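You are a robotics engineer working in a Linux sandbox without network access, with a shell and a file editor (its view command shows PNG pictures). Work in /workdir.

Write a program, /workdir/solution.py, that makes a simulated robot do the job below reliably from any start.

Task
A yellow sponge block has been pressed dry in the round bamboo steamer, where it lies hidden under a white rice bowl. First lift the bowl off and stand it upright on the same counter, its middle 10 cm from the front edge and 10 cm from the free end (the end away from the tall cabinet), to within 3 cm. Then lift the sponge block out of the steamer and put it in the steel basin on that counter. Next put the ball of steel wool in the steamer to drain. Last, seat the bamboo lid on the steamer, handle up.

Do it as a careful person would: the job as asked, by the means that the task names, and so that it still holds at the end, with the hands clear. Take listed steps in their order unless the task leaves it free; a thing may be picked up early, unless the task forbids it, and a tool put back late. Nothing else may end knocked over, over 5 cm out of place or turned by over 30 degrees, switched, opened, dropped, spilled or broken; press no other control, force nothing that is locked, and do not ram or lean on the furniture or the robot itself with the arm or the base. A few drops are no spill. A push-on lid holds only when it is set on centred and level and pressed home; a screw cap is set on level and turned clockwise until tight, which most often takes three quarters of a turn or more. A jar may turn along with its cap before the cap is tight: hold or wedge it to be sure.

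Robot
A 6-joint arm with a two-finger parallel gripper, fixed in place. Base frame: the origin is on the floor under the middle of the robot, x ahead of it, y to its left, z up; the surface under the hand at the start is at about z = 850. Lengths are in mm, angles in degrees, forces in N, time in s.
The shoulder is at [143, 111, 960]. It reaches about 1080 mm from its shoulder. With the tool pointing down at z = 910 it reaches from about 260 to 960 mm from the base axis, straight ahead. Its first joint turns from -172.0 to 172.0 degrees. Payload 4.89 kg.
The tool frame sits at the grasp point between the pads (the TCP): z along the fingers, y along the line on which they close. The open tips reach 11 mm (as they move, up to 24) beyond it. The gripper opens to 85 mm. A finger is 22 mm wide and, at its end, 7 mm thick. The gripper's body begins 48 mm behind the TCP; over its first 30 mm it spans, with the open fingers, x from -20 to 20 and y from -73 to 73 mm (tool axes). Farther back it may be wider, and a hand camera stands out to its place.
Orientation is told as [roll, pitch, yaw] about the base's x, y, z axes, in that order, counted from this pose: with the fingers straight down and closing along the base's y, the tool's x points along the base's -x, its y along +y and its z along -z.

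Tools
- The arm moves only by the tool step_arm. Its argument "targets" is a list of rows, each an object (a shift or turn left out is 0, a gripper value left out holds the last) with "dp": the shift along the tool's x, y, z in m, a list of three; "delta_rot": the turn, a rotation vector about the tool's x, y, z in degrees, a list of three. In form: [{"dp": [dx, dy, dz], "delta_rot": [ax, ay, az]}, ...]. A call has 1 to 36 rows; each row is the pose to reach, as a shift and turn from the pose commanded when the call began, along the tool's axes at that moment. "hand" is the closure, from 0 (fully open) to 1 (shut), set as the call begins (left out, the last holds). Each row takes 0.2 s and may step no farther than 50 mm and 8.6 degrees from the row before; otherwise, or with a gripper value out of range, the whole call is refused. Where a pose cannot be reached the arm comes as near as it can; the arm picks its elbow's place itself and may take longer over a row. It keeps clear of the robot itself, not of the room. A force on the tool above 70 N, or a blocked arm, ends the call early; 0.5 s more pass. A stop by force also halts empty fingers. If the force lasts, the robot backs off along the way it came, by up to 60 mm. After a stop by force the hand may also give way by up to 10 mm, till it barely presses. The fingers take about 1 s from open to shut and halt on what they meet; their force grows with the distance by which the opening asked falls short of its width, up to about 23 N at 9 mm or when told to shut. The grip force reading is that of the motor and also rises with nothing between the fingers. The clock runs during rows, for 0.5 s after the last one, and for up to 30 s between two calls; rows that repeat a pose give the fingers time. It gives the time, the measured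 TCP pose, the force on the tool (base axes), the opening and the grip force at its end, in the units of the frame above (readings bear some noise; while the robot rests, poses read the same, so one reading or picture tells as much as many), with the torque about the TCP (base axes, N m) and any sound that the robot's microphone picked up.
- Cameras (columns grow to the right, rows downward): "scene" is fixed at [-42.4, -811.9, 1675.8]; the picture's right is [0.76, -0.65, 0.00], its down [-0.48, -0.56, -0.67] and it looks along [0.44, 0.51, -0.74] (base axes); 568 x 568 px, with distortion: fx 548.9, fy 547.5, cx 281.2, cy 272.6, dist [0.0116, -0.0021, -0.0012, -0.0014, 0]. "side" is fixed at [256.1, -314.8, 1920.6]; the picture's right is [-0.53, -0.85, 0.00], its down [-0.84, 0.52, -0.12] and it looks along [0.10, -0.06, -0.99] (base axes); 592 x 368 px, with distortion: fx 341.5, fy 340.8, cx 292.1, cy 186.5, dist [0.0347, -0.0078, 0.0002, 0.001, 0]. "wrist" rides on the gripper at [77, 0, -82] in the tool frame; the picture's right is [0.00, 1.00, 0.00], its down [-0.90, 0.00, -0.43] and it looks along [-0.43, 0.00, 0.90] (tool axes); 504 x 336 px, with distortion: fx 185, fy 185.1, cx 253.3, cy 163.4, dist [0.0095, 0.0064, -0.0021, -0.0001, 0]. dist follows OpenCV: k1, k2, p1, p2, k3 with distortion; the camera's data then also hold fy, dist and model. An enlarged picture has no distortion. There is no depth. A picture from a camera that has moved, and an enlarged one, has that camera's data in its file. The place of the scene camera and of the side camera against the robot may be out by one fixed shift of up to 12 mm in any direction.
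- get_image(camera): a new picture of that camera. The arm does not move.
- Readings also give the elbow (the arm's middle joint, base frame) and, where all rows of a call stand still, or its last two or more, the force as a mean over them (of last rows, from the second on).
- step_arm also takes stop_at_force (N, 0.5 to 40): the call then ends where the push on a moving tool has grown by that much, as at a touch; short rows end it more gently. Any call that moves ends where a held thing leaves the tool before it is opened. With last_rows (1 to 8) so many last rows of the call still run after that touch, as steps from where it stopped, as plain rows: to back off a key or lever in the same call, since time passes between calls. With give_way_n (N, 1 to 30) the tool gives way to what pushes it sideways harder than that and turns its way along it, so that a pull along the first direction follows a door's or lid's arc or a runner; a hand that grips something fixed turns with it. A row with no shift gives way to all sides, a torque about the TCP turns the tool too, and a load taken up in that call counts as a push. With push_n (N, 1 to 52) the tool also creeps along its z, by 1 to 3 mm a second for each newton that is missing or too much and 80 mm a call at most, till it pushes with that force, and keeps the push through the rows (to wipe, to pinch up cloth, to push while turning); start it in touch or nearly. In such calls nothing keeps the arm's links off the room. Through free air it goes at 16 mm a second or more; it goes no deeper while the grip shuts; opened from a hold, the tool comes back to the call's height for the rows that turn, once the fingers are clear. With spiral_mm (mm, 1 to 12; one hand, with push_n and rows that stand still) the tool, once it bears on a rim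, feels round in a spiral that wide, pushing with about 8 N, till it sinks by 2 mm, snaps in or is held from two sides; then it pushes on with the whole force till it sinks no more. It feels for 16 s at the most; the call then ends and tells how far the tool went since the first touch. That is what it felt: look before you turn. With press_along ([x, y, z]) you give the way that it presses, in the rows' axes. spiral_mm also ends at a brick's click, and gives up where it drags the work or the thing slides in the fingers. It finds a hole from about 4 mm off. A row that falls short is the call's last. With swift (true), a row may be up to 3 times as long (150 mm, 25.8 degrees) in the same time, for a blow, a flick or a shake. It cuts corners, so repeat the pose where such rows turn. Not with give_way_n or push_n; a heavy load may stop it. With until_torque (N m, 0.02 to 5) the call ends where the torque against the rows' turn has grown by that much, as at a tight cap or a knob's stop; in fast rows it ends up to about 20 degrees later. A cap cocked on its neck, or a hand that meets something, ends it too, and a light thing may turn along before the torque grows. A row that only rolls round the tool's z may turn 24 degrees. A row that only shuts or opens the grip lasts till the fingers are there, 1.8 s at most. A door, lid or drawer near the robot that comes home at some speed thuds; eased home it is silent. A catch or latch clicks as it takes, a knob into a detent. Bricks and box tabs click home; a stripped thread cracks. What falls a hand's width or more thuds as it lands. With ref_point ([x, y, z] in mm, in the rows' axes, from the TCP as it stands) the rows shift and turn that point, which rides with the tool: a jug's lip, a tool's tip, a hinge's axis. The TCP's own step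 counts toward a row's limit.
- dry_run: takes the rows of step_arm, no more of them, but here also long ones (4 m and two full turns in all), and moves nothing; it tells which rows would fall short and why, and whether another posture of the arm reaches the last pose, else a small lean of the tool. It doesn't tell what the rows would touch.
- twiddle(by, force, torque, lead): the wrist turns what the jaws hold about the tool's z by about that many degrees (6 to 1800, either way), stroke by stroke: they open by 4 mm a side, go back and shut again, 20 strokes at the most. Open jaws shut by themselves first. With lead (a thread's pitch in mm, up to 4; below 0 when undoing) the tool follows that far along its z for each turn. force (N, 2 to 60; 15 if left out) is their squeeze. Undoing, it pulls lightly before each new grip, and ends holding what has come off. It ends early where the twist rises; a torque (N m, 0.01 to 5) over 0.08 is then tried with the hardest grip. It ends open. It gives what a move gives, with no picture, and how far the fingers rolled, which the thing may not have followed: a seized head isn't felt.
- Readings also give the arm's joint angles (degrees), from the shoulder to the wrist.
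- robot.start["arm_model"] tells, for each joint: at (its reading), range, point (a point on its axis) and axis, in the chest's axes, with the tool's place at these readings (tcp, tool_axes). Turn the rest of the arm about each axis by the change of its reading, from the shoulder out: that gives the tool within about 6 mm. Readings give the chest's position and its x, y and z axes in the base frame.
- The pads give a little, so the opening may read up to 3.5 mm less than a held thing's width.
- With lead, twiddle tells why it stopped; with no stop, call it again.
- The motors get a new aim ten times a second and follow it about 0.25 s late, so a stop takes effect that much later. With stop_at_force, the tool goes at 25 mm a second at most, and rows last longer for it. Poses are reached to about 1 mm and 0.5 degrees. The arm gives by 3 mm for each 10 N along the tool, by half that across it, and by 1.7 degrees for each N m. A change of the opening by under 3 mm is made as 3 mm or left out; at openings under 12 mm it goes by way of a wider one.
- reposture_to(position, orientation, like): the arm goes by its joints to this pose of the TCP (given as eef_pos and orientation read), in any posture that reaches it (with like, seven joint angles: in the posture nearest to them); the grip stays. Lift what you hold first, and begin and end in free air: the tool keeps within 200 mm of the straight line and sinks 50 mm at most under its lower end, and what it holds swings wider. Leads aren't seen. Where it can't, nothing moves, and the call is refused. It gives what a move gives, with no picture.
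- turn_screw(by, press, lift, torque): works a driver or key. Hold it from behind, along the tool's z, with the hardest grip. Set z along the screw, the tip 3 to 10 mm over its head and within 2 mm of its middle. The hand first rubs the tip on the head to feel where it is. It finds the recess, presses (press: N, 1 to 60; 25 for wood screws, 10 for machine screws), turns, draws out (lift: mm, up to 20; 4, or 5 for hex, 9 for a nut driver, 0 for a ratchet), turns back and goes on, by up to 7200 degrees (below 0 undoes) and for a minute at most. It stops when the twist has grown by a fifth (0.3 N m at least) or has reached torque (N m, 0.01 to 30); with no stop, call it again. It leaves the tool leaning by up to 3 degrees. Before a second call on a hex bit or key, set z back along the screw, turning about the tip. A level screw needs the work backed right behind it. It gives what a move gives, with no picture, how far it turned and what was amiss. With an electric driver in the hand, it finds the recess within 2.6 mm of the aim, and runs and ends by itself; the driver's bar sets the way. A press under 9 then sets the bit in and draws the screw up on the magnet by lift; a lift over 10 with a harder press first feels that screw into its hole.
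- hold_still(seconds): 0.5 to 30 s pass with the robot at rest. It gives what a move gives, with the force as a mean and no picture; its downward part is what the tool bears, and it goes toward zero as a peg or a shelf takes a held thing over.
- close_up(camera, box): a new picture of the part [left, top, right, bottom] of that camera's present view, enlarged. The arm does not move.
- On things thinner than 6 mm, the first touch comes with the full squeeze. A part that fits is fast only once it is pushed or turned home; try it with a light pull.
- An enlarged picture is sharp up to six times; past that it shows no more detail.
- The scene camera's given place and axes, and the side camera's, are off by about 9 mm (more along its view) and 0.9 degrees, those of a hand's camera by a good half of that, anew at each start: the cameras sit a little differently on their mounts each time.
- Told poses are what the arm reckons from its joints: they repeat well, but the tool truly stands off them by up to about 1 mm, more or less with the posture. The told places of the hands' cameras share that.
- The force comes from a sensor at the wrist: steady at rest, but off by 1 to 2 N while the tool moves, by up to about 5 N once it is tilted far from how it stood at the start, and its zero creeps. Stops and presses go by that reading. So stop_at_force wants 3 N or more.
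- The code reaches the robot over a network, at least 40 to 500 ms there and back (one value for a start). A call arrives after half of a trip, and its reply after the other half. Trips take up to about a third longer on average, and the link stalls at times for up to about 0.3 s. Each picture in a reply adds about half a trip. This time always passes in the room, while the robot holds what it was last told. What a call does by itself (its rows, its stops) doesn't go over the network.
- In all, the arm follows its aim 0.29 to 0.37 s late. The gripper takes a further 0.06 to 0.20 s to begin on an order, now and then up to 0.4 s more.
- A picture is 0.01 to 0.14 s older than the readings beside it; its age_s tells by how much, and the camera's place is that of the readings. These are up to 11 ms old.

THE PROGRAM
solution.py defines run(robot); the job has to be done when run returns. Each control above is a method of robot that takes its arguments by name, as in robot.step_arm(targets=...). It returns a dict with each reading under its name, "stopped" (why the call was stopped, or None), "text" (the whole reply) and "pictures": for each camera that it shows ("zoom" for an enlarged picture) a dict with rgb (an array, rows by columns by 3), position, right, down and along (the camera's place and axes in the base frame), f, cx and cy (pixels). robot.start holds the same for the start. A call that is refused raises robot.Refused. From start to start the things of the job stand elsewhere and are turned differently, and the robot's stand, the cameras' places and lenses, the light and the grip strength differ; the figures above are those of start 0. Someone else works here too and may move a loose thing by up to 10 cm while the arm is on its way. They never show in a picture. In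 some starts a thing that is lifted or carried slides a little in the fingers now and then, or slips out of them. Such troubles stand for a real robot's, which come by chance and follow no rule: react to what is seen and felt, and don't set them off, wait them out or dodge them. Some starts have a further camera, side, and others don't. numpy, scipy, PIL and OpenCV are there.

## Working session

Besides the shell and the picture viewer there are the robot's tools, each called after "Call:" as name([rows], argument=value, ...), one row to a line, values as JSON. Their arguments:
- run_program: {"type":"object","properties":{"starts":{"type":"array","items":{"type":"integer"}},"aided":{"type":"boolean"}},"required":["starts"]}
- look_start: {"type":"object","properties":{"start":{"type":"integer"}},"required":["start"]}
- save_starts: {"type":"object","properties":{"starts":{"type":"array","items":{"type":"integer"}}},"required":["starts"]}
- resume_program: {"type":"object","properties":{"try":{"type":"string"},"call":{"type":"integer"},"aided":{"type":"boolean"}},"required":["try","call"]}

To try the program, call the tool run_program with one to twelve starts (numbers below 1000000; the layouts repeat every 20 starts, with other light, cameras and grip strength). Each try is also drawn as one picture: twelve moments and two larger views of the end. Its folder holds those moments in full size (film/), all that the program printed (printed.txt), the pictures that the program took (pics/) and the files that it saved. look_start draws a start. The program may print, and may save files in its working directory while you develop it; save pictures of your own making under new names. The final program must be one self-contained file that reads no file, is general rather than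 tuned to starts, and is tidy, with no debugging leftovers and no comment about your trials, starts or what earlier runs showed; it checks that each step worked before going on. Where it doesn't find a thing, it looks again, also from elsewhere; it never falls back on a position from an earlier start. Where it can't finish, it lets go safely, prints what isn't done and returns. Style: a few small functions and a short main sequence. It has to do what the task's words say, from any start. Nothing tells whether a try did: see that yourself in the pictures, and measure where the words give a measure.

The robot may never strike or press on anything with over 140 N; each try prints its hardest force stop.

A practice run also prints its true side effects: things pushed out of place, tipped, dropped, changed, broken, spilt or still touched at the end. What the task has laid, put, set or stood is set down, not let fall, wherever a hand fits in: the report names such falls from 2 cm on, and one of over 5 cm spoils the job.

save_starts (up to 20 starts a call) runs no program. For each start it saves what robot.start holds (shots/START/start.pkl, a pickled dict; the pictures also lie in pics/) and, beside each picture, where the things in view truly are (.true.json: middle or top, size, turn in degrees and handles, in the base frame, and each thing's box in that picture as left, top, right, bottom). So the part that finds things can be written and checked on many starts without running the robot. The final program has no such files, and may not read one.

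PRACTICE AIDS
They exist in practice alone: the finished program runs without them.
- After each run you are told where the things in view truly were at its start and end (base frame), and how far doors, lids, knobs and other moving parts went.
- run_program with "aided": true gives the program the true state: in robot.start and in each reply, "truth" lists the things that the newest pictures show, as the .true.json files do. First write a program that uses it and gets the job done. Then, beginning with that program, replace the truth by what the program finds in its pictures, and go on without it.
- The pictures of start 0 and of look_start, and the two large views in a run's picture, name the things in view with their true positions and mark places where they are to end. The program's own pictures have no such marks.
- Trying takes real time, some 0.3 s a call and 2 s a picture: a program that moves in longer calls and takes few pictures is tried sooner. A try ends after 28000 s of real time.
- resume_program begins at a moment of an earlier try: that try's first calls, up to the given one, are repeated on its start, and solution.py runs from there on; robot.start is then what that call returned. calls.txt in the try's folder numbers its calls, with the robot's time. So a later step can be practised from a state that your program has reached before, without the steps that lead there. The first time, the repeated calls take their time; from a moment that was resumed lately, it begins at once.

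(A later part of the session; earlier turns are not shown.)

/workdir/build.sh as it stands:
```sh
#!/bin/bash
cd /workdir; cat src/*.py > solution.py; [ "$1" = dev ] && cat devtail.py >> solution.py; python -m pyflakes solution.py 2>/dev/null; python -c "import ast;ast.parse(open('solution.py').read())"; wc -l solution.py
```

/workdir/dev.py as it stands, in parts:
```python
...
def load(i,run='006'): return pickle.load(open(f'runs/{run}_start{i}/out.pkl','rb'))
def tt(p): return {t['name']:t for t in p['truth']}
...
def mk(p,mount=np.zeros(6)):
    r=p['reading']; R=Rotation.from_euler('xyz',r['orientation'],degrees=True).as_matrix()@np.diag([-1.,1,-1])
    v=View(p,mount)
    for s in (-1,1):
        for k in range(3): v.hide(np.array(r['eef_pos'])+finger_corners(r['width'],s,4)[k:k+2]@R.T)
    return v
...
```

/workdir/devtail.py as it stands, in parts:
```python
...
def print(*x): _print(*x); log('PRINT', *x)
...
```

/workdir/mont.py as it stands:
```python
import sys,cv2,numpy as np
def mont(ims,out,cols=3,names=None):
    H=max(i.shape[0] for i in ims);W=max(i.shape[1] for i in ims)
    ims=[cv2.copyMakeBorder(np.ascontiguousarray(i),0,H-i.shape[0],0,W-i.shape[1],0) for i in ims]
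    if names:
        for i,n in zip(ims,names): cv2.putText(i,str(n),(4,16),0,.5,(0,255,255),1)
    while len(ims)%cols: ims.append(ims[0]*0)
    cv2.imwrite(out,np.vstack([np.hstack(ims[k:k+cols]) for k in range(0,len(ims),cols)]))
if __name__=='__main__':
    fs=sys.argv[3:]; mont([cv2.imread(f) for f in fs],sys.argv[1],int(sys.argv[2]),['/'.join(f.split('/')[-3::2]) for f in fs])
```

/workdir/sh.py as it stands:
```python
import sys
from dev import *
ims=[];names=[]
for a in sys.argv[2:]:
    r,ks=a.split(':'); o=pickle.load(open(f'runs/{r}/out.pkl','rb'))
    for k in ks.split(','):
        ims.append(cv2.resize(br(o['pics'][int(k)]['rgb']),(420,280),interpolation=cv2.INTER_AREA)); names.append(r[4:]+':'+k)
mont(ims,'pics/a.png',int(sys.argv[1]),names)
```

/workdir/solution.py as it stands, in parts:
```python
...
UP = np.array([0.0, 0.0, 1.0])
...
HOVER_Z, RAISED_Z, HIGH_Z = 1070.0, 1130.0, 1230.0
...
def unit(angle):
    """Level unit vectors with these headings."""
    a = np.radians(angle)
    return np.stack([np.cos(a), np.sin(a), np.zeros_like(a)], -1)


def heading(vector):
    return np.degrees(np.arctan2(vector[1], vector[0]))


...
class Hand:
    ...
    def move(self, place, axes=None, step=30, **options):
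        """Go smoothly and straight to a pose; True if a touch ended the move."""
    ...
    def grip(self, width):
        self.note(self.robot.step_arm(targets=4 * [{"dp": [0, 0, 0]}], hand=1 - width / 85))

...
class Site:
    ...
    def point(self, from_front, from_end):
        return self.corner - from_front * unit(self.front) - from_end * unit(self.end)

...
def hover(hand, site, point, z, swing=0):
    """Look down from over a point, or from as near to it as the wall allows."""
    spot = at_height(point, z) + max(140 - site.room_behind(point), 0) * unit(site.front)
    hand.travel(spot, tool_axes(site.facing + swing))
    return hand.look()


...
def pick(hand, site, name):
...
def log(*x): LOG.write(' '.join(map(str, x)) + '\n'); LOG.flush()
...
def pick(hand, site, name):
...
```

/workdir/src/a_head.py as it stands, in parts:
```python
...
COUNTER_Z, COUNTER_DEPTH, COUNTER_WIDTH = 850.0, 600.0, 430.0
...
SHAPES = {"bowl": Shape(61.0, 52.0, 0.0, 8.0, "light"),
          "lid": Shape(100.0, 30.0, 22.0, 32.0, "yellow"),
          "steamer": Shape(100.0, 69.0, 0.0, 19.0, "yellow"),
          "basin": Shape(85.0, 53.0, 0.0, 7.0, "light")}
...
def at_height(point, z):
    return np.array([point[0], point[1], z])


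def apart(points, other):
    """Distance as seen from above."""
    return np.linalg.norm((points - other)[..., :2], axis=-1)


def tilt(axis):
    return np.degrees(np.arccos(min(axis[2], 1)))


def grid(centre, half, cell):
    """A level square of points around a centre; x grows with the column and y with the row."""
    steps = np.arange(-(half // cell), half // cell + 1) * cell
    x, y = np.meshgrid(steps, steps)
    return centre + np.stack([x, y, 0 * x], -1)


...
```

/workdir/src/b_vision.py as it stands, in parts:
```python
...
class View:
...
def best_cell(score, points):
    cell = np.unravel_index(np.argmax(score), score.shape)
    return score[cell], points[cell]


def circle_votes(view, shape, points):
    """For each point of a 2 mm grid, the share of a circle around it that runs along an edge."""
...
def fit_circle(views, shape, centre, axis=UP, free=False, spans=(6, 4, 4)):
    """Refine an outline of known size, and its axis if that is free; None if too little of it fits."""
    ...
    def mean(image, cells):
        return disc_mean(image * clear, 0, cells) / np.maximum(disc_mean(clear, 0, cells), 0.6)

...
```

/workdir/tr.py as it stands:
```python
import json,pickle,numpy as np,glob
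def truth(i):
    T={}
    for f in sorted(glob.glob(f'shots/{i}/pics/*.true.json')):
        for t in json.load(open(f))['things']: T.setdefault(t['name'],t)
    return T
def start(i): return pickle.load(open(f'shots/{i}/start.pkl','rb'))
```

Call:
run_program(starts=[42,43,45,49,52,56], aided=true)

```text
start 42: the program ran to its end; ended at 226 s after 114 calls; force stops 0; side effects: bowl was dropped, not set down; sponge was dropped, not set down; white rice bowl was let fall 6 cm into its place; sponge was let fall 7 cm into its place; picture: runs/014_start42/film.png
truly, at the start (base frame, mm): white rice bowl middle [381.0, -340.0, 924.0], turned 135.0 degrees; top of the drawer unit top [405.0, -542.0, 850.0], turned 135.0 degrees; sponge middle [381.0, -340.0, 882.0]; steel basin middle [330.0, -614.0, 877.0], turned 41.0 degrees; steel scourer middle [424.0, -739.0, 865.0]; bamboo steamer middle [381.0, -340.0, 886.0], turned 135.0 degrees; steamer lid middle [607.0, -566.0, 876.0], turned 135.0 degrees
truly, at the end (base frame, mm): white rice bowl middle [186.0, -482.0, 877.0], turned 144.0 degrees; top of the drawer unit top [405.0, -542.0, 850.0], turned 135.0 degrees; sponge middle [309.0, -449.0, 901.0]; steel basin middle [330.0, -614.0, 877.0], turned 41.0 degrees; steel scourer middle [424.0, -739.0, 865.0]; bamboo steamer middle [381.0, -340.0, 886.0], turned 135.0 degrees; steamer lid middle [607.0, -566.0, 876.0], turned 135.0 degrees; kettle lid middle [711.0, -223.0, 1065.0], turned to -0.0 degrees (shut 0.0, open 82.0)
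truly, parts that move: kettle lid turns from 0 (shut) to 82 (open) degrees: -0 at the start, -0 to -0 on the way, -0 at the end; kettle switch turns from 0 (shut) to 14 (open) degrees: 0 at the start, 0 to 0 on the way, 0 at the end; top drawer unit drawer slides from 0 (shut) to 495 (open) mm: 0 at the start, 0 to 0 on the way, 0 at the end; second drawer unit drawer slides from 0 (shut) to 495 (open) mm: 0 at the start, 0 to 0 on the way, 0 at the end
Trouble with the bowl: practice drop at 0.80.
Trouble with the sponge: practice drop at 0.69.
Trouble with the sponge: the sponge was not found.
Trouble with the sponge: the sponge was not found.
Trouble with the sponge: the sponge was not found.
Trouble with the sponge: the sponge was not found.
Stopped: the sponge could not be put in its place. Not done: sponge, wool, lid.

start 43: the program ran to its end; ended at 275 s after 155 calls; force stops 0; side effects: none; picture: runs/014_start43/film.png
truly, at the start (base frame, mm): white rice bowl middle [381.0, -381.0, 924.0], turned 135.0 degrees; top of the drawer unit top [405.0, -542.0, 850.0], turned 135.0 degrees; sponge middle [381.0, -381.0, 882.0]; steel basin middle [332.0, -631.0, 877.0], turned -42.0 degrees; steel scourer middle [469.0, -738.0, 865.0]; bamboo steamer middle [381.0, -381.0, 886.0], turned 135.0 degrees; steamer lid middle [560.0, -542.0, 876.0], turned 36.0 degrees
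truly, at the end (base frame, mm): white rice bowl middle [344.0, -412.0, 924.0], turned 136.0 degrees; top of the drawer unit top [405.0, -542.0, 850.0], turned 135.0 degrees; sponge middle [381.0, -381.0, 883.0]; steel basin middle [332.0, -631.0, 877.0], turned -42.0 degrees; steel scourer middle [469.0, -738.0, 865.0]; bamboo steamer middle [381.0, -381.0, 886.0], turned 135.0 degrees; steamer lid middle [560.0, -542.0, 876.0], turned 36.0 degrees; top drawer unit drawer middle [354.0, -489.0, 741.0], slid to 0.0 (shut 0.0, open 495.0)
truly, parts that move: kettle lid turns from 0 (shut) to 82 (open) degrees: -0 at the start, -0 to -0 on the way, -0 at the end; kettle switch turns from 0 (shut) to 14 (open) degrees: 0 at the start, 0 to 0 on the way, 0 at the end; top drawer unit drawer slides from 0 (shut) to 495 (open) mm: 0 at the start, 0 to 0 on the way, 0 at the end; second drawer unit drawer slides from 0 (shut) to 495 (open) mm: 0 at the start, 0 to 0 on the way, 0 at the end
Trouble with the bowl: practice drop at 0.08.
Trouble with the bowl: the bowl does not lie still.
Trouble with the bowl: the bowl does not lie still.
Trouble with the bowl: the bowl does not lie still.
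Trouble with the bowl: the bowl does not lie still.
Stopped: the bowl could not be put in its place. Not done: bowl, sponge, wool, lid.

start 45: the program ran to its end; ended at 305 s after 140 calls; force stops 0; side effects: sponge was dropped, not set down; sponge was let fall 8 cm into its place; picture: runs/014_start45/film.png
truly, at the start (base frame, mm): white rice bowl middle [390.0, -319.0, 924.0], turned 135.0 degrees; top of the drawer unit top [405.0, -472.0, 850.0], turned 135.0 degrees; sponge middle [390.0, -319.0, 882.0]; steel basin middle [365.0, -597.0, 877.0], turned 57.0 degrees; steel scourer middle [520.0, -704.0, 865.0]; bamboo steamer middle [390.0, -319.0, 886.0], turned 135.0 degrees; steamer lid middle [596.0, -499.0, 876.0], turned 138.0 degrees; kettle lid middle [711.0, -153.0, 1065.0], turned to -0.0 degrees (shut 0.0, open 82.0); kettle middle [691.0, -172.0, 964.0], turned -135.0 degrees; kettle switch middle [605.0, -121.0, 888.0], turned to 0.0 degrees (shut 0.0, open 14.0); kettle base plug middle [840.0, -458.0, 1100.0], turned -135.0 degrees; kettle base middle [713.0, -150.0, 861.0], turned -135.0 degrees
truly, at the end (base frame, mm): white rice bowl middle [188.0, -408.0, 877.0], turned 136.0 degrees; top of the drawer unit top [405.0, -472.0, 850.0], turned 135.0 degrees; sponge middle [368.0, -594.0, 870.0]; steel basin middle [368.0, -594.0, 877.0], turned 57.0 degrees; steel scourer middle [388.0, -321.0, 881.0]; bamboo steamer middle [387.0, -320.0, 886.0], turned 136.0 degrees; steamer lid middle [387.0, -321.0, 939.0], turned 138.0 degrees; kettle lid middle [711.0, -153.0, 1065.0], turned to -0.0 degrees (shut 0.0, open 82.0); kettle switch middle [605.0, -121.0, 888.0], turned to 0.0 degrees (shut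 0.0, open 14.0); kettle middle [691.0, -172.0, 964.0], turned -135.0 degrees; top drawer unit drawer middle [354.0, -418.0, 741.0], slid to 0.0 (shut 0.0, open 495.0)
truly, parts that move: kettle lid turns from 0 (shut) to 82 (open) degrees: -0 at the start, -0 to -0 on the way, -0 at the end; kettle switch turns from 0 (shut) to 14 (open) degrees: 0 at the start, 0 to 0 on the way, 0 at the end; top drawer unit drawer slides from 0 (shut) to 495 (open) mm: 0 at the start, 0 to 0 on the way, 0 at the end; second drawer unit drawer slides from 0 (shut) to 495 (open) mm: 0 at the start, 0 to 0 on the way, 0 at the end; third drawer unit drawer slides from 0 (shut) to 495 (open) mm: 0 at the start, 0 to 0 on the way, 0 at the end
Trouble with the bowl: practice drop at 0.00.
Trouble with the sponge: practice drop at 0.91.
Trouble with the wool: practice drop at 0.21.
All four steps are done.

start 49: the program ran to its end; ended at 302 s after 191 calls; force stops 0; side effects: sponge was dropped, not set down; sponge was let fall 7 cm into its place; picture: runs/014_start49/film.png
truly, at the start (base frame, mm): white rice bowl middle [300.0, -351.0, 924.0], turned 135.0 degrees; top of the drawer unit top [370.0, -507.0, 850.0], turned 135.0 degrees; sponge middle [300.0, -351.0, 882.0]; steel basin middle [279.0, -598.0, 877.0], turned 135.0 degrees; steel scourer middle [437.0, -704.0, 865.0]; bamboo steamer middle [300.0, -351.0, 886.0], turned 135.0 degrees; steamer lid middle [573.0, -554.0, 876.0], turned 123.0 degrees; top drawer unit drawer middle [319.0, -453.0, 741.0], slid to 0.0 (shut 0.0, open 495.0); kettle lid middle [675.0, -188.0, 1065.0], turned to -0.0 degrees (shut 0.0, open 82.0); kettle switch middle [570.0, -156.0, 888.0], turned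 to 0.0 degrees (shut 0.0, open 14.0); kettle middle [655.0, -208.0, 964.0], turned -135.0 degrees
truly, at the end (base frame, mm): white rice bowl middle [151.0, -445.0, 877.0], turned 138.0 degrees; top of the drawer unit top [370.0, -507.0, 850.0], turned 135.0 degrees; sponge middle [291.0, -395.0, 907.0]; steel basin middle [279.0, -598.0, 877.0], turned 135.0 degrees; steel scourer middle [437.0, -704.0, 865.0]; bamboo steamer middle [298.0, -351.0, 886.0], turned 135.0 degrees; steamer lid middle [573.0, -554.0, 876.0], turned 123.0 degrees; top drawer unit drawer middle [319.0, -453.0, 741.0], slid to 0.0 (shut 0.0, open 495.0); kettle switch middle [570.0, -156.0, 888.0], turned to 0.0 degrees (shut 0.0, open 14.0); kettle middle [655.0, -208.0, 964.0], turned -135.0 degrees; second drawer unit drawer middle [319.0, -453.0, 606.0], slid to 0.0 (shut 0.0, open 495.0); kettle lid middle [675.0, -188.0, 1065.0], turned to -0.0 degrees (shut 0.0, open 82.0)
truly, parts that move: top drawer unit drawer slides from 0 (shut) to 495 (open) mm: 0 at the start, 0 to 0 on the way, 0 at the end; kettle lid turns from 0 (shut) to 82 (open) degrees: -0 at the start, -0 to -0 on the way, -0 at the end; kettle switch turns from 0 (shut) to 14 (open) degrees: 0 at the start, 0 to 0 on the way, 0 at the end; second drawer unit drawer slides from 0 (shut) to 495 (open) mm: 0 at the start, 0 to 0 on the way, 0 at the end; third drawer unit drawer slides from 0 (shut) to 495 (open) mm: 0 at the start, 0 to 0 on the way, 0 at the end
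Trouble with the bowl: practice drop at 0.08.
Trouble with the sponge: practice drop at 0.22.
Trouble with the sponge: the sponge does not lie still.
Trouble with the sponge: the sponge does not lie still.
Trouble with the sponge: the sponge does not lie still.
Trouble with the sponge: the sponge does not lie still.
Stopped: the sponge could not be put in its place. Not done: sponge, wool, lid.

start 52: the program ran to its end; ended at 206 s after 155 calls; force stops 0; side effects: none; picture: runs/014_start52/film.png
truly, at the start (base frame, mm): white rice bowl middle [408.0, -267.0, 924.0], turned 135.0 degrees; top of the drawer unit top [476.0, -472.0, 850.0], turned 135.0 degrees; sponge middle [408.0, -267.0, 882.0]; steel basin middle [387.0, -514.0, 877.0], turned 135.0 degrees; steel scourer middle [516.0, -689.0, 865.0]; bamboo steamer middle [408.0, -267.0, 886.0], turned 135.0 degrees; steamer lid middle [663.0, -576.0, 876.0], turned 121.0 degrees; kettle lid middle [781.0, -153.0, 1065.0], turned to -0.0 degrees (shut 0.0, open 82.0); kettle switch middle [676.0, -121.0, 888.0], turned to 0.0 degrees (shut 0.0, open 14.0); kettle middle [761.0, -172.0, 964.0], turned -135.0 degrees; kettle base middle [783.0, -150.0, 861.0], turned -135.0 degrees
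truly, at the end (base frame, mm): white rice bowl middle [382.0, -292.0, 922.0], turned 136.0 degrees; top of the drawer unit top [476.0, -472.0, 850.0], turned 135.0 degrees; sponge middle [407.0, -267.0, 884.0]; steel basin middle [387.0, -514.0, 877.0], turned 135.0 degrees; steel scourer middle [516.0, -689.0, 865.0]; bamboo steamer middle [407.0, -267.0, 886.0], turned 135.0 degrees; steamer lid middle [663.0, -576.0, 876.0], turned 121.0 degrees; top drawer unit drawer middle [425.0, -418.0, 741.0], slid to 0.0 (shut 0.0, open 495.0)
truly, parts that move: kettle lid turns from 0 (shut) to 82 (open) degrees: -0 at the start, -0 to -0 on the way, -0 at the end; kettle switch turns from 0 (shut) to 14 (open) degrees: 0 at the start, 0 to 0 on the way, 0 at the end; top drawer unit drawer slides from 0 (shut) to 495 (open) mm: 0 at the start, 0 to 0 on the way, 0 at the end; second drawer unit drawer slides from 0 (shut) to 495 (open) mm: 0 at the start, 0 to 0 on the way, 0 at the end
Trouble with the bowl: practice drop at 0.00.
Trouble with the bowl: the bowl does not lie still.
Trouble with the bowl: the bowl does not lie still.
Trouble with the bowl: the bowl does not lie still.
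Trouble with the bowl: the bowl does not lie still.
Stopped: the bowl could not be put in its place. Not done: bowl, sponge, wool, lid.

start 56: the program ran to its end; ended at 297 s after 142 calls; force stops 0; side effects: white rice bowl was let fall 5 cm into its place; picture: runs/014_start56/film.png
truly, at the start (base frame, mm): white rice bowl middle [459.0, -388.0, 924.0], turned 135.0 degrees; top of the drawer unit top [476.0, -542.0, 850.0], turned 135.0 degrees; sponge middle [459.0, -388.0, 882.0]; steel basin middle [402.0, -641.0, 877.0], turned -147.0 degrees; steel scourer middle [576.0, -764.0, 865.0]; bamboo steamer middle [459.0, -388.0, 886.0], turned 135.0 degrees; steamer lid middle [685.0, -614.0, 876.0], turned 135.0 degrees
truly, at the end (base frame, mm): white rice bowl middle [255.0, -479.0, 877.0], turned 146.0 degrees; top of the drawer unit top [476.0, -542.0, 850.0], turned 135.0 degrees; sponge middle [402.0, -640.0, 870.0]; steel basin middle [402.0, -641.0, 877.0], turned -147.0 degrees; steel scourer middle [459.0, -388.0, 881.0]; bamboo steamer middle [459.0, -388.0, 886.0], turned 135.0 degrees; steamer lid middle [458.0, -388.0, 939.0], turned 136.0 degrees; kettle lid middle [781.0, -223.0, 1065.0], turned to -0.0 degrees (shut 0.0, open 82.0); kettle switch middle [676.0, -192.0, 888.0], turned to 0.0 degrees (shut 0.0, open 14.0); kettle middle [761.0, -243.0, 964.0], turned -135.0 degrees; top drawer unit drawer middle [425.0, -489.0, 741.0], slid to 0.0 (shut 0.0, open 495.0)
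truly, parts that move: kettle lid turns from 0 (shut) to 82 (open) degrees: -0 at the start, -0 to -0 on the way, -0 at the end; kettle switch turns from 0 (shut) to 14 (open) degrees: 0 at the start, 0 to 0 on the way, 0 at the end; top drawer unit drawer slides from 0 (shut) to 495 (open) mm: 0 at the start, 0 to 0 on the way, 0 at the end; second drawer unit drawer slides from 0 (shut) to 495 (open) mm: 0 at the start, 0 to 0 on the way, 0 at the end; third drawer unit drawer slides from 0 (shut) to 495 (open) mm: 0 at the start, 0 to 0 on the way, 0 at the end
Trouble with the bowl: practice drop at 1.00.
Trouble with the sponge: practice drop at 0.07.
Trouble with the wool: practice drop at 0.56.
All four steps are done.
```

```bash
cd /workdir && cp -r src old/src_v3 && cat > exp4.py <<'EOF'

def true_bowl():
    t = TRUE['white rice bowl']; return t
def drop_test(hand, site):
    pick(hand, site, 'bowl')
    rng = np.random.default_rng(int(abs(hand.place[0] * 1000)))
    hand.move(hand.place + rng.uniform(0, 50) * unit(heading(site.point(100, 45) - hand.place)) + rng.uniform(-10, 20) * UP); hand.grip(40); hand.grip(40)
    hand.taken_at = None
    spot = hand.place + 57 * unit(site.end + 180)
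    hover(hand, site, spot, HOVER_Z)
    log('DROP', 0, len(PICS) - 1, TRUE['white rice bowl'], TRUE['bamboo steamer']['centre'])
    for swing in (-55, 65): hover(hand, site, spot, RAISED_Z, swing)
    hover(hand, site, site.point(300, 200), HIGH_Z)
    return True
STEPS = [('bowl', drop_test, 'basin')]
EOF
./build.sh dev && cat exp4.py >> solution.py; python sh.py 3 014_start43:10,11,12 014_start52:10,11 014_start49:22; grep -m3 -A3 "practice drop" runs/014_start43/log.txt | head -1; grep "sight bowl" runs/014_start43/log.txt runs/014_start52/log.txt | cut -c6-170 | awk 'NR==4||NR==5||NR==6||NR==50||NR==51'
```

```text
854 solution.py
PRINT Trouble with the bowl: practice drop at 0.08.
014_start43/log.txt:    sight bowl 120 [ 318.6 -397.5  943.4] t0.0 a0 s0.40 err [-25.4  14.5] true [344.0, -412.0, 924.0] tilt 13 yaw 136.0
014_start43/log.txt:    sight bowl 130 [ 349.9 -407.3  957.1] t0.0 a0 s0.41 err [5.9 4.7] true [344.0, -412.0, 924.0] tilt 13 yaw 136.0
014_start43/log.txt:    sight bowl 120 [ 318.6 -396.2  944.5] t0.0 a0 s0.39 err [-25.4  15.8] true [344.0, -412.0, 924.0] tilt 13 yaw 136.0
014_start52/log.txt:    sight bowl 120 None 
014_start52/log.txt:    sight bowl 130 [ 380.2 -293.2  946.5] t0.0 a0 s0.49 err [-1.8 -1.2] true [382.0, -292.0, 922.0] tilt 11 yaw 136.0
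```

View /workdir/pics/a.png

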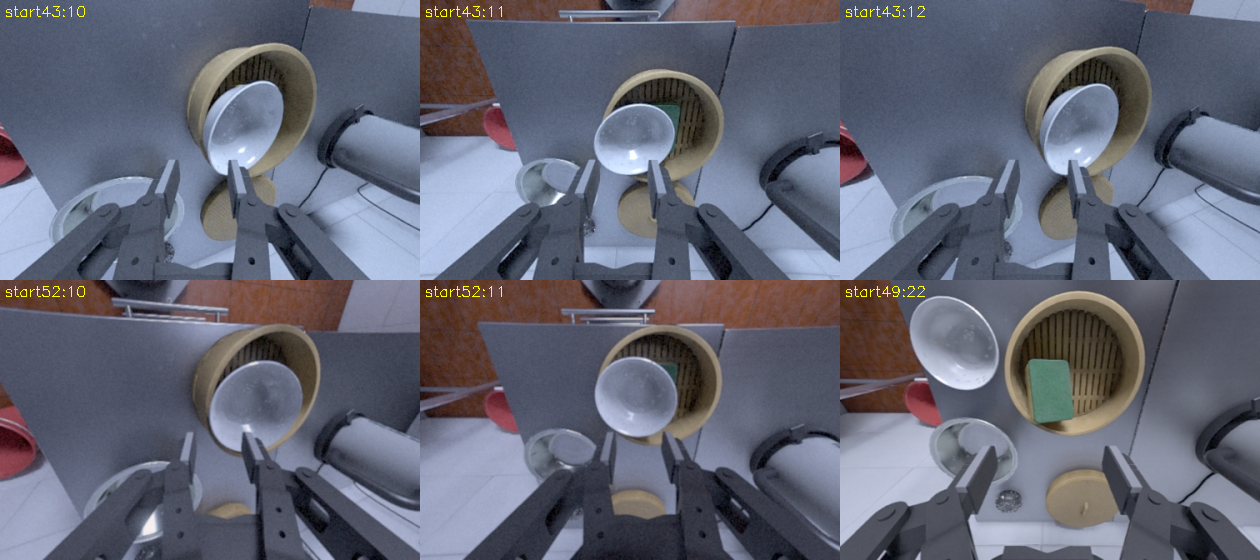

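Call:
run_program(starts=[43,52,41,46,50,53,57,58], aided=true)

```text
start 43: the program ran to its end; ended at 75 s after 33 calls; force stops 0; side effects: bowl tipped; white rice bowl was let fall 5 cm into its place; picture: runs/015_start43/film.png
truly, at the start (base frame, mm): white rice bowl middle [381.0, -381.0, 924.0], turned 135.0 degrees; top of the drawer unit top [405.0, -542.0, 850.0], turned 135.0 degrees; sponge middle [381.0, -381.0, 882.0]; steel basin middle [332.0, -631.0, 877.0], turned -42.0 degrees; steel scourer middle [469.0, -738.0, 865.0]; bamboo steamer middle [381.0, -381.0, 886.0], turned 135.0 degrees; steamer lid middle [560.0, -542.0, 876.0], turned 36.0 degrees
truly, at the end (base frame, mm): white rice bowl middle [329.0, -416.0, 930.0], turned 127.0 degrees; top of the drawer unit top [405.0, -542.0, 850.0], turned 135.0 degrees; sponge middle [379.0, -383.0, 882.0]; steel basin middle [332.0, -631.0, 877.0], turned -42.0 degrees; steel scourer middle [469.0, -738.0, 865.0]; bamboo steamer middle [378.0, -383.0, 886.0], turned 135.0 degrees; steamer lid middle [560.0, -542.0, 876.0], turned 36.0 degrees
truly, parts that move: kettle lid turns from 0 (shut) to 82 (open) degrees: -0 at the start, -0 to -0 on the way, -0 at the end; kettle switch turns from 0 (shut) to 14 (open) degrees: 0 at the start, 0 to 0 on the way, 0 at the end; top drawer unit drawer slides from 0 (shut) to 495 (open) mm: 0 at the start, 0 to 0 on the way, 0 at the end; second drawer unit drawer slides from 0 (shut) to 495 (open) mm: 0 at the start, 0 to 0 on the way, 0 at the end
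All four steps are done.

start 52: the program ran to its end; ended at 59 s after 33 calls; force stops 0; side effects: white rice bowl was let fall 4 cm into its place; picture: runs/015_start52/film.png
truly, at the start (base frame, mm): white rice bowl middle [408.0, -267.0, 924.0], turned 135.0 degrees; top of the drawer unit top [476.0, -472.0, 850.0], turned 135.0 degrees; sponge middle [408.0, -267.0, 882.0]; steel basin middle [387.0, -514.0, 877.0], turned 135.0 degrees; steel scourer middle [516.0, -689.0, 865.0]; bamboo steamer middle [408.0, -267.0, 886.0], turned 135.0 degrees; steamer lid middle [663.0, -576.0, 876.0], turned 121.0 degrees; kettle lid middle [781.0, -153.0, 1065.0], turned to -0.0 degrees (shut 0.0, open 82.0); kettle switch middle [676.0, -121.0, 888.0], turned to 0.0 degrees (shut 0.0, open 14.0); kettle middle [761.0, -172.0, 964.0], turned -135.0 degrees; kettle base middle [783.0, -150.0, 861.0], turned -135.0 degrees
truly, at the end (base frame, mm): white rice bowl middle [375.0, -298.0, 924.0], turned 135.0 degrees; top of the drawer unit top [476.0, -472.0, 850.0], turned 135.0 degrees; sponge middle [404.0, -269.0, 882.0]; steel basin middle [387.0, -514.0, 877.0], turned 135.0 degrees; steel scourer middle [516.0, -689.0, 865.0]; bamboo steamer middle [406.0, -268.0, 886.0], turned 135.0 degrees; steamer lid middle [663.0, -576.0, 876.0], turned 121.0 degrees
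truly, parts that move: kettle lid turns from 0 (shut) to 82 (open) degrees: -0 at the start, -0 to -0 on the way, -0 at the end; kettle switch turns from 0 (shut) to 14 (open) degrees: 0 at the start, 0 to 0 on the way, 0 at the end; top drawer unit drawer slides from 0 (shut) to 495 (open) mm: 0 at the start, 0 to 0 on the way, 0 at the end; second drawer unit drawer slides from 0 (shut) to 495 (open) mm: 0 at the start, 0 to 0 on the way, 0 at the end
All four steps are done.

start 41: the program ran to its end; ended at 71 s after 33 calls; force stops 0; side effects: white rice bowl was let fall 3 cm into its place; picture: runs/015_start41/film.png
truly, at the start (base frame, mm): white rice bowl middle [342.0, -379.0, 924.0], turned 135.0 degrees; top of the drawer unit top [405.0, -542.0, 850.0], turned 135.0 degrees; sponge middle [342.0, -379.0, 882.0]; steel basin middle [321.0, -626.0, 877.0], turned 135.0 degrees; steel scourer middle [427.0, -728.0, 865.0]; bamboo steamer middle [342.0, -379.0, 886.0], turned 135.0 degrees; steamer lid middle [593.0, -577.0, 876.0], turned -53.0 degrees
truly, at the end (base frame, mm): white rice bowl middle [305.0, -411.0, 923.0], turned 135.0 degrees; top of the drawer unit top [405.0, -542.0, 850.0], turned 135.0 degrees; sponge middle [345.0, -376.0, 882.0]; steel basin middle [321.0, -626.0, 877.0], turned 135.0 degrees; steel scourer middle [427.0, -728.0, 865.0]; bamboo steamer middle [342.0, -379.0, 886.0], turned 135.0 degrees; steamer lid middle [593.0, -577.0, 876.0], turned -53.0 degrees
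truly, parts that move: top drawer unit drawer slides from 0 (shut) to 495 (open) mm: 0 at the start, 0 to 0 on the way, 0 at the end; kettle switch turns from 0 (shut) to 14 (open) degrees: 0 at the start, 0 to 0 on the way, 0 at the end; kettle lid turns from 0 (shut) to 82 (open) degrees: -0 at the start, -0 to -0 on the way, -0 at the end
All four steps are done.

start 46: the program ran to its end; ended at 64 s after 33 calls; force stops 0; side effects: none; picture: runs/015_start46/film.png
truly, at the start (base frame, mm): white rice bowl middle [426.0, -355.0, 924.0], turned 135.0 degrees; top of the drawer unit top [441.0, -507.0, 850.0], turned 135.0 degrees; sponge middle [426.0, -355.0, 882.0]; steel basin middle [387.0, -662.0, 877.0], turned 48.0 degrees; steel scourer middle [566.0, -714.0, 865.0]; bamboo steamer middle [426.0, -355.0, 886.0], turned 135.0 degrees; steamer lid middle [652.0, -581.0, 876.0], turned 135.0 degrees
truly, at the end (base frame, mm): white rice bowl middle [393.0, -387.0, 925.0], turned 136.0 degrees; top of the drawer unit top [441.0, -507.0, 850.0], turned 135.0 degrees; sponge middle [425.0, -355.0, 882.0]; steel basin middle [387.0, -662.0, 877.0], turned 48.0 degrees; steel scourer middle [566.0, -714.0, 865.0]; bamboo steamer middle [425.0, -355.0, 886.0], turned 135.0 degrees; steamer lid middle [652.0, -581.0, 876.0], turned 135.0 degrees
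truly, parts that move: kettle lid turns from 0 (shut) to 82 (open) degrees: -0 at the start, -0 to -0 on the way, -0 at the end; kettle switch turns from 0 (shut) to 14 (open) degrees: 0 at the start, 0 to 0 on the way, 0 at the end; top drawer unit drawer slides from 0 (shut) to 495 (open) mm: 0 at the start, 0 to 0 on the way, 0 at the end; second drawer unit drawer slides from 0 (shut) to 495 (open) mm: 0 at the start, 0 to 0 on the way, 0 at the end
All four steps are done.

start 50: the program ran to its end; ended at 62 s after 33 calls; force stops 0; side effects: none; picture: runs/015_start50/film.png
truly, at the start (base frame, mm): white rice bowl middle [420.0, -231.0, 924.0], turned 135.0 degrees; top of the drawer unit top [441.0, -436.0, 850.0], turned 135.0 degrees; sponge middle [420.0, -231.0, 882.0]; steel basin middle [324.0, -519.0, 877.0], turned -36.0 degrees; steel scourer middle [543.0, -640.0, 865.0]; bamboo steamer middle [420.0, -231.0, 886.0], turned 135.0 degrees; steamer lid middle [680.0, -477.0, 876.0], turned -133.0 degrees; kettle lid middle [746.0, -117.0, 1065.0], turned to -0.0 degrees (shut 0.0, open 82.0); kettle middle [726.0, -137.0, 964.0], turned -135.0 degrees; kettle switch middle [641.0, -86.0, 888.0], turned to 0.0 degrees (shut 0.0, open 14.0); kettle base middle [748.0, -115.0, 861.0], turned -135.0 degrees; kettle base plug middle [875.0, -423.0, 1100.0], turned -135.0 degrees
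truly, at the end (base frame, mm): white rice bowl middle [386.0, -261.0, 925.0], turned 136.0 degrees; top of the drawer unit top [441.0, -436.0, 850.0], turned 135.0 degrees; sponge middle [420.0, -230.0, 882.0]; steel basin middle [324.0, -519.0, 877.0], turned -36.0 degrees; steel scourer middle [543.0, -640.0, 865.0]; bamboo steamer middle [420.0, -231.0, 886.0], turned 135.0 degrees; steamer lid middle [680.0, -477.0, 876.0], turned -133.0 degrees
truly, parts that move: kettle lid turns from 0 (shut) to 82 (open) degrees: -0 at the start, -0 to -0 on the way, -0 at the end; kettle switch turns from 0 (shut) to 14 (open) degrees: 0 at the start, 0 to 0 on the way, 0 at the end; top drawer unit drawer slides from 0 (shut) to 495 (open) mm: 0 at the start, 0 to 0 on the way, 0 at the end; second drawer unit drawer slides from 0 (shut) to 495 (open) mm: 0 at the start, 0 to 0 on the way, 0 at the end
All four steps are done.

start 53: the program ran to its end; ended at 64 s after 33 calls; force stops 0; side effects: bowl was dropped, not set down; white rice bowl was let fall 6 cm into its place; picture: runs/015_start53/film.png
truly, at the start (base frame, mm): white rice bowl middle [419.0, -302.0, 924.0], turned 135.0 degrees; top of the drawer unit top [441.0, -507.0, 850.0], turned 135.0 degrees; sponge middle [419.0, -302.0, 882.0]; steel basin middle [370.0, -576.0, 877.0], turned 122.0 degrees; steel scourer middle [471.0, -753.0, 865.0]; bamboo steamer middle [419.0, -302.0, 886.0], turned 135.0 degrees; steamer lid middle [646.0, -528.0, 876.0], turned 135.0 degrees
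truly, at the end (base frame, mm): white rice bowl middle [389.0, -330.0, 923.0], turned 136.0 degrees; top of the drawer unit top [441.0, -507.0, 850.0], turned 135.0 degrees; sponge middle [419.0, -302.0, 882.0]; steel basin middle [370.0, -576.0, 877.0], turned 122.0 degrees; steel scourer middle [471.0, -753.0, 865.0]; bamboo steamer middle [418.0, -303.0, 886.0], turned 135.0 degrees; steamer lid middle [646.0, -528.0, 876.0], turned 135.0 degrees
truly, parts that move: kettle lid turns from 0 (shut) to 82 (open) degrees: -0 at the start, -0 to -0 on the way, -0 at the end; kettle switch turns from 0 (shut) to 14 (open) degrees: 0 at the start, 0 to 0 on the way, 0 at the end; top drawer unit drawer slides from 0 (shut) to 495 (open) mm: 0 at the start, 0 to 0 on the way, 0 at the end; second drawer unit drawer slides from 0 (shut) to 495 (open) mm: 0 at the start, 0 to 0 on the way, 0 at the end
All four steps are done.

start 57: the program ran to its end; ended at 64 s after 33 calls; force stops 0; side effects: bowl tipped; white rice bowl was let fall 4 cm into its place; picture: runs/015_start57/film.png
truly, at the start (base frame, mm): white rice bowl middle [409.0, -338.0, 924.0], turned 135.0 degrees; top of the drawer unit top [441.0, -507.0, 850.0], turned 135.0 degrees; sponge middle [409.0, -338.0, 882.0]; steel basin middle [354.0, -602.0, 877.0], turned 20.0 degrees; steel scourer middle [541.0, -749.0, 865.0]; bamboo steamer middle [409.0, -338.0, 886.0], turned 135.0 degrees; steamer lid middle [635.0, -564.0, 876.0], turned 135.0 degrees; kettle lid middle [746.0, -188.0, 1065.0], turned to -0.0 degrees (shut 0.0, open 82.0); kettle switch middle [641.0, -156.0, 888.0], turned to 0.0 degrees (shut 0.0, open 14.0); kettle middle [726.0, -208.0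, 964.0], turned -135.0 degrees; kettle base middle [748.0, -185.0, 861.0], turned -135.0 degrees
truly, at the end (base frame, mm): white rice bowl middle [361.0, -373.0, 929.0], turned 127.0 degrees; top of the drawer unit top [441.0, -507.0, 850.0], turned 135.0 degrees; sponge middle [406.0, -339.0, 882.0]; steel basin middle [354.0, -602.0, 877.0], turned 20.0 degrees; steel scourer middle [541.0, -749.0, 865.0]; bamboo steamer middle [406.0, -340.0, 886.0], turned 135.0 degrees; steamer lid middle [635.0, -564.0, 876.0], turned 135.0 degrees
truly, parts that move: kettle lid turns from 0 (shut) to 82 (open) degrees: -0 at the start, -0 to -0 on the way, -0 at the end; kettle switch turns from 0 (shut) to 14 (open) degrees: 0 at the start, 0 to 0 on the way, 0 at the end; top drawer unit drawer slides from 0 (shut) to 495 (open) mm: 0 at the start, 0 to 0 on the way, 0 at the end; second drawer unit drawer slides from 0 (shut) to 495 (open) mm: 0 at the start, 0 to 0 on the way, 0 at the end
All four steps are done.

start 58: the program ran to its end; ended at 67 s after 33 calls; force stops 0; side effects: bowl tipped; white rice bowl was let fall 3 cm into its place; picture: runs/015_start58/film.png
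truly, at the start (base frame, mm): white rice bowl middle [368.0, -297.0, 924.0], turned 135.0 degrees; top of the drawer unit top [441.0, -507.0, 850.0], turned 135.0 degrees; sponge middle [368.0, -297.0, 882.0]; steel basin middle [346.0, -544.0, 877.0], turned 135.0 degrees; steel scourer middle [476.0, -775.0, 865.0]; bamboo steamer middle [368.0, -297.0, 886.0], turned 135.0 degrees; steamer lid middle [638.0, -570.0, 876.0], turned -118.0 degrees; kettle lid middle [746.0, -188.0, 1065.0], turned to -0.0 degrees (shut 0.0, open 82.0); kettle switch middle [641.0, -156.0, 888.0], turned to 0.0 degrees (shut 0.0, open 14.0); kettle middle [726.0, -208.0, 964.0], turned -135.0 degrees; kettle base middle [748.0, -185.0, 861.0], turned -135.0 degrees
truly, at the end (base frame, mm): white rice bowl middle [324.0, -341.0, 932.0], turned 135.0 degrees; top of the drawer unit top [441.0, -507.0, 850.0], turned 135.0 degrees; sponge middle [367.0, -298.0, 882.0]; steel basin middle [346.0, -544.0, 877.0], turned 135.0 degrees; steel scourer middle [476.0, -775.0, 865.0]; bamboo steamer middle [366.0, -298.0, 886.0], turned 135.0 degrees; steamer lid middle [638.0, -570.0, 876.0], turned -118.0 degrees
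truly, parts that move: kettle lid turns from 0 (shut) to 82 (open) degrees: -0 at the start, -0 to -0 on the way, -0 at the end; kettle switch turns from 0 (shut) to 14 (open) degrees: 0 at the start, 0 to 0 on the way, 0 at the end; top drawer unit drawer slides from 0 (shut) to 495 (open) mm: 0 at the start, 0 to 0 on the way, 0 at the end; second drawer unit drawer slides from 0 (shut) to 495 (open) mm: 0 at the start, 0 to 0 on the way, 0 at the end
All four steps are done.
```

```bash
cd /workdir && python - <<'EOF'
from dev import *
S=SHAPES['bowl']
def fb(views,near,reach,feet):
    found=[]
    for foot in feet:
        points = grid(at_height(near, COUNTER_Z + foot + S.height), reach + S.radius + 8, 2)
        votes, centre = best_cell(np.mean([circle_votes(v, S, points) for v in views],0) * (apart(points, near) <= reach), points)
        th=fit_circle(views,S,centre,free=len(views)>1,spans=(20,12,6,4))
        found.append((round(float(votes),2),th))
    return found
for f in sorted(glob.glob('runs/015_start*/out.pkl')):
    o=pickle.load(open(f,'rb')); P=o['pics']; k=len(P)-4
    t=tt(P[k])['white rice bowl']; near=np.array(P[k]['reading']['eef_pos'])
    V=[mk(P[k+j],o['mount']) for j in (1,2)]
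    print(f[9:16],t['tilt'],end=': ')
    for v,th in fb(V,near,130,(0,48)): print(v, th and f"s{th.share:.2f} t{tilt(th.axis):.0f} e{np.linalg.norm(th.centre-25*th.axis-t['centre']):.1f}",end=' | ')
    print([ (v,th and round(apart(th.centre,np.array(t['centre'])))) for v,th in fb([mk(P[k+3],o['mount'])],near,380,(0,48))])
EOF
```

```text
start41 17: 0.62 s0.98 t16 e2.1 | 0.82 s0.98 t16 e2.1 | [(0.65, 201), (0.68, 201)]
start43 39: 0.48 s0.97 t39 e1.2 | 0.61 s0.97 t39 e1.3 | [(0.56, 363), (0.55, 180)]
start46 4: 0.58 s0.93 t4 e1.2 | 0.87 s0.93 t4 e1.3 | [(0.78, 3), (0.86, 3)]
start50 5: 0.61 None | 0.91 s0.94 t5 e0.9 | [(0.8, 236), (0.83, 229)]
start52 2: 0.6 s0.94 t2 e1.6 | 0.9 s0.94 t2 e1.6 | [(0.56, 191), (0.64, 221)]
start53 2: 0.61 s0.95 t1 e0.8 | 0.91 s0.95 t1 e0.8 | [(0.54, 231), (0.6, None)]
start57 38: 0.56 s0.97 t37 e1.7 | 0.63 s0.97 t37 e1.7 | [(0.61, 224), (0.62, 189)]
start58 44: 0.44 s0.96 t44 e1.6 | 0.58 s0.45 t16 e13.7 | [(0.57, 179), (0.66, 180)]
```

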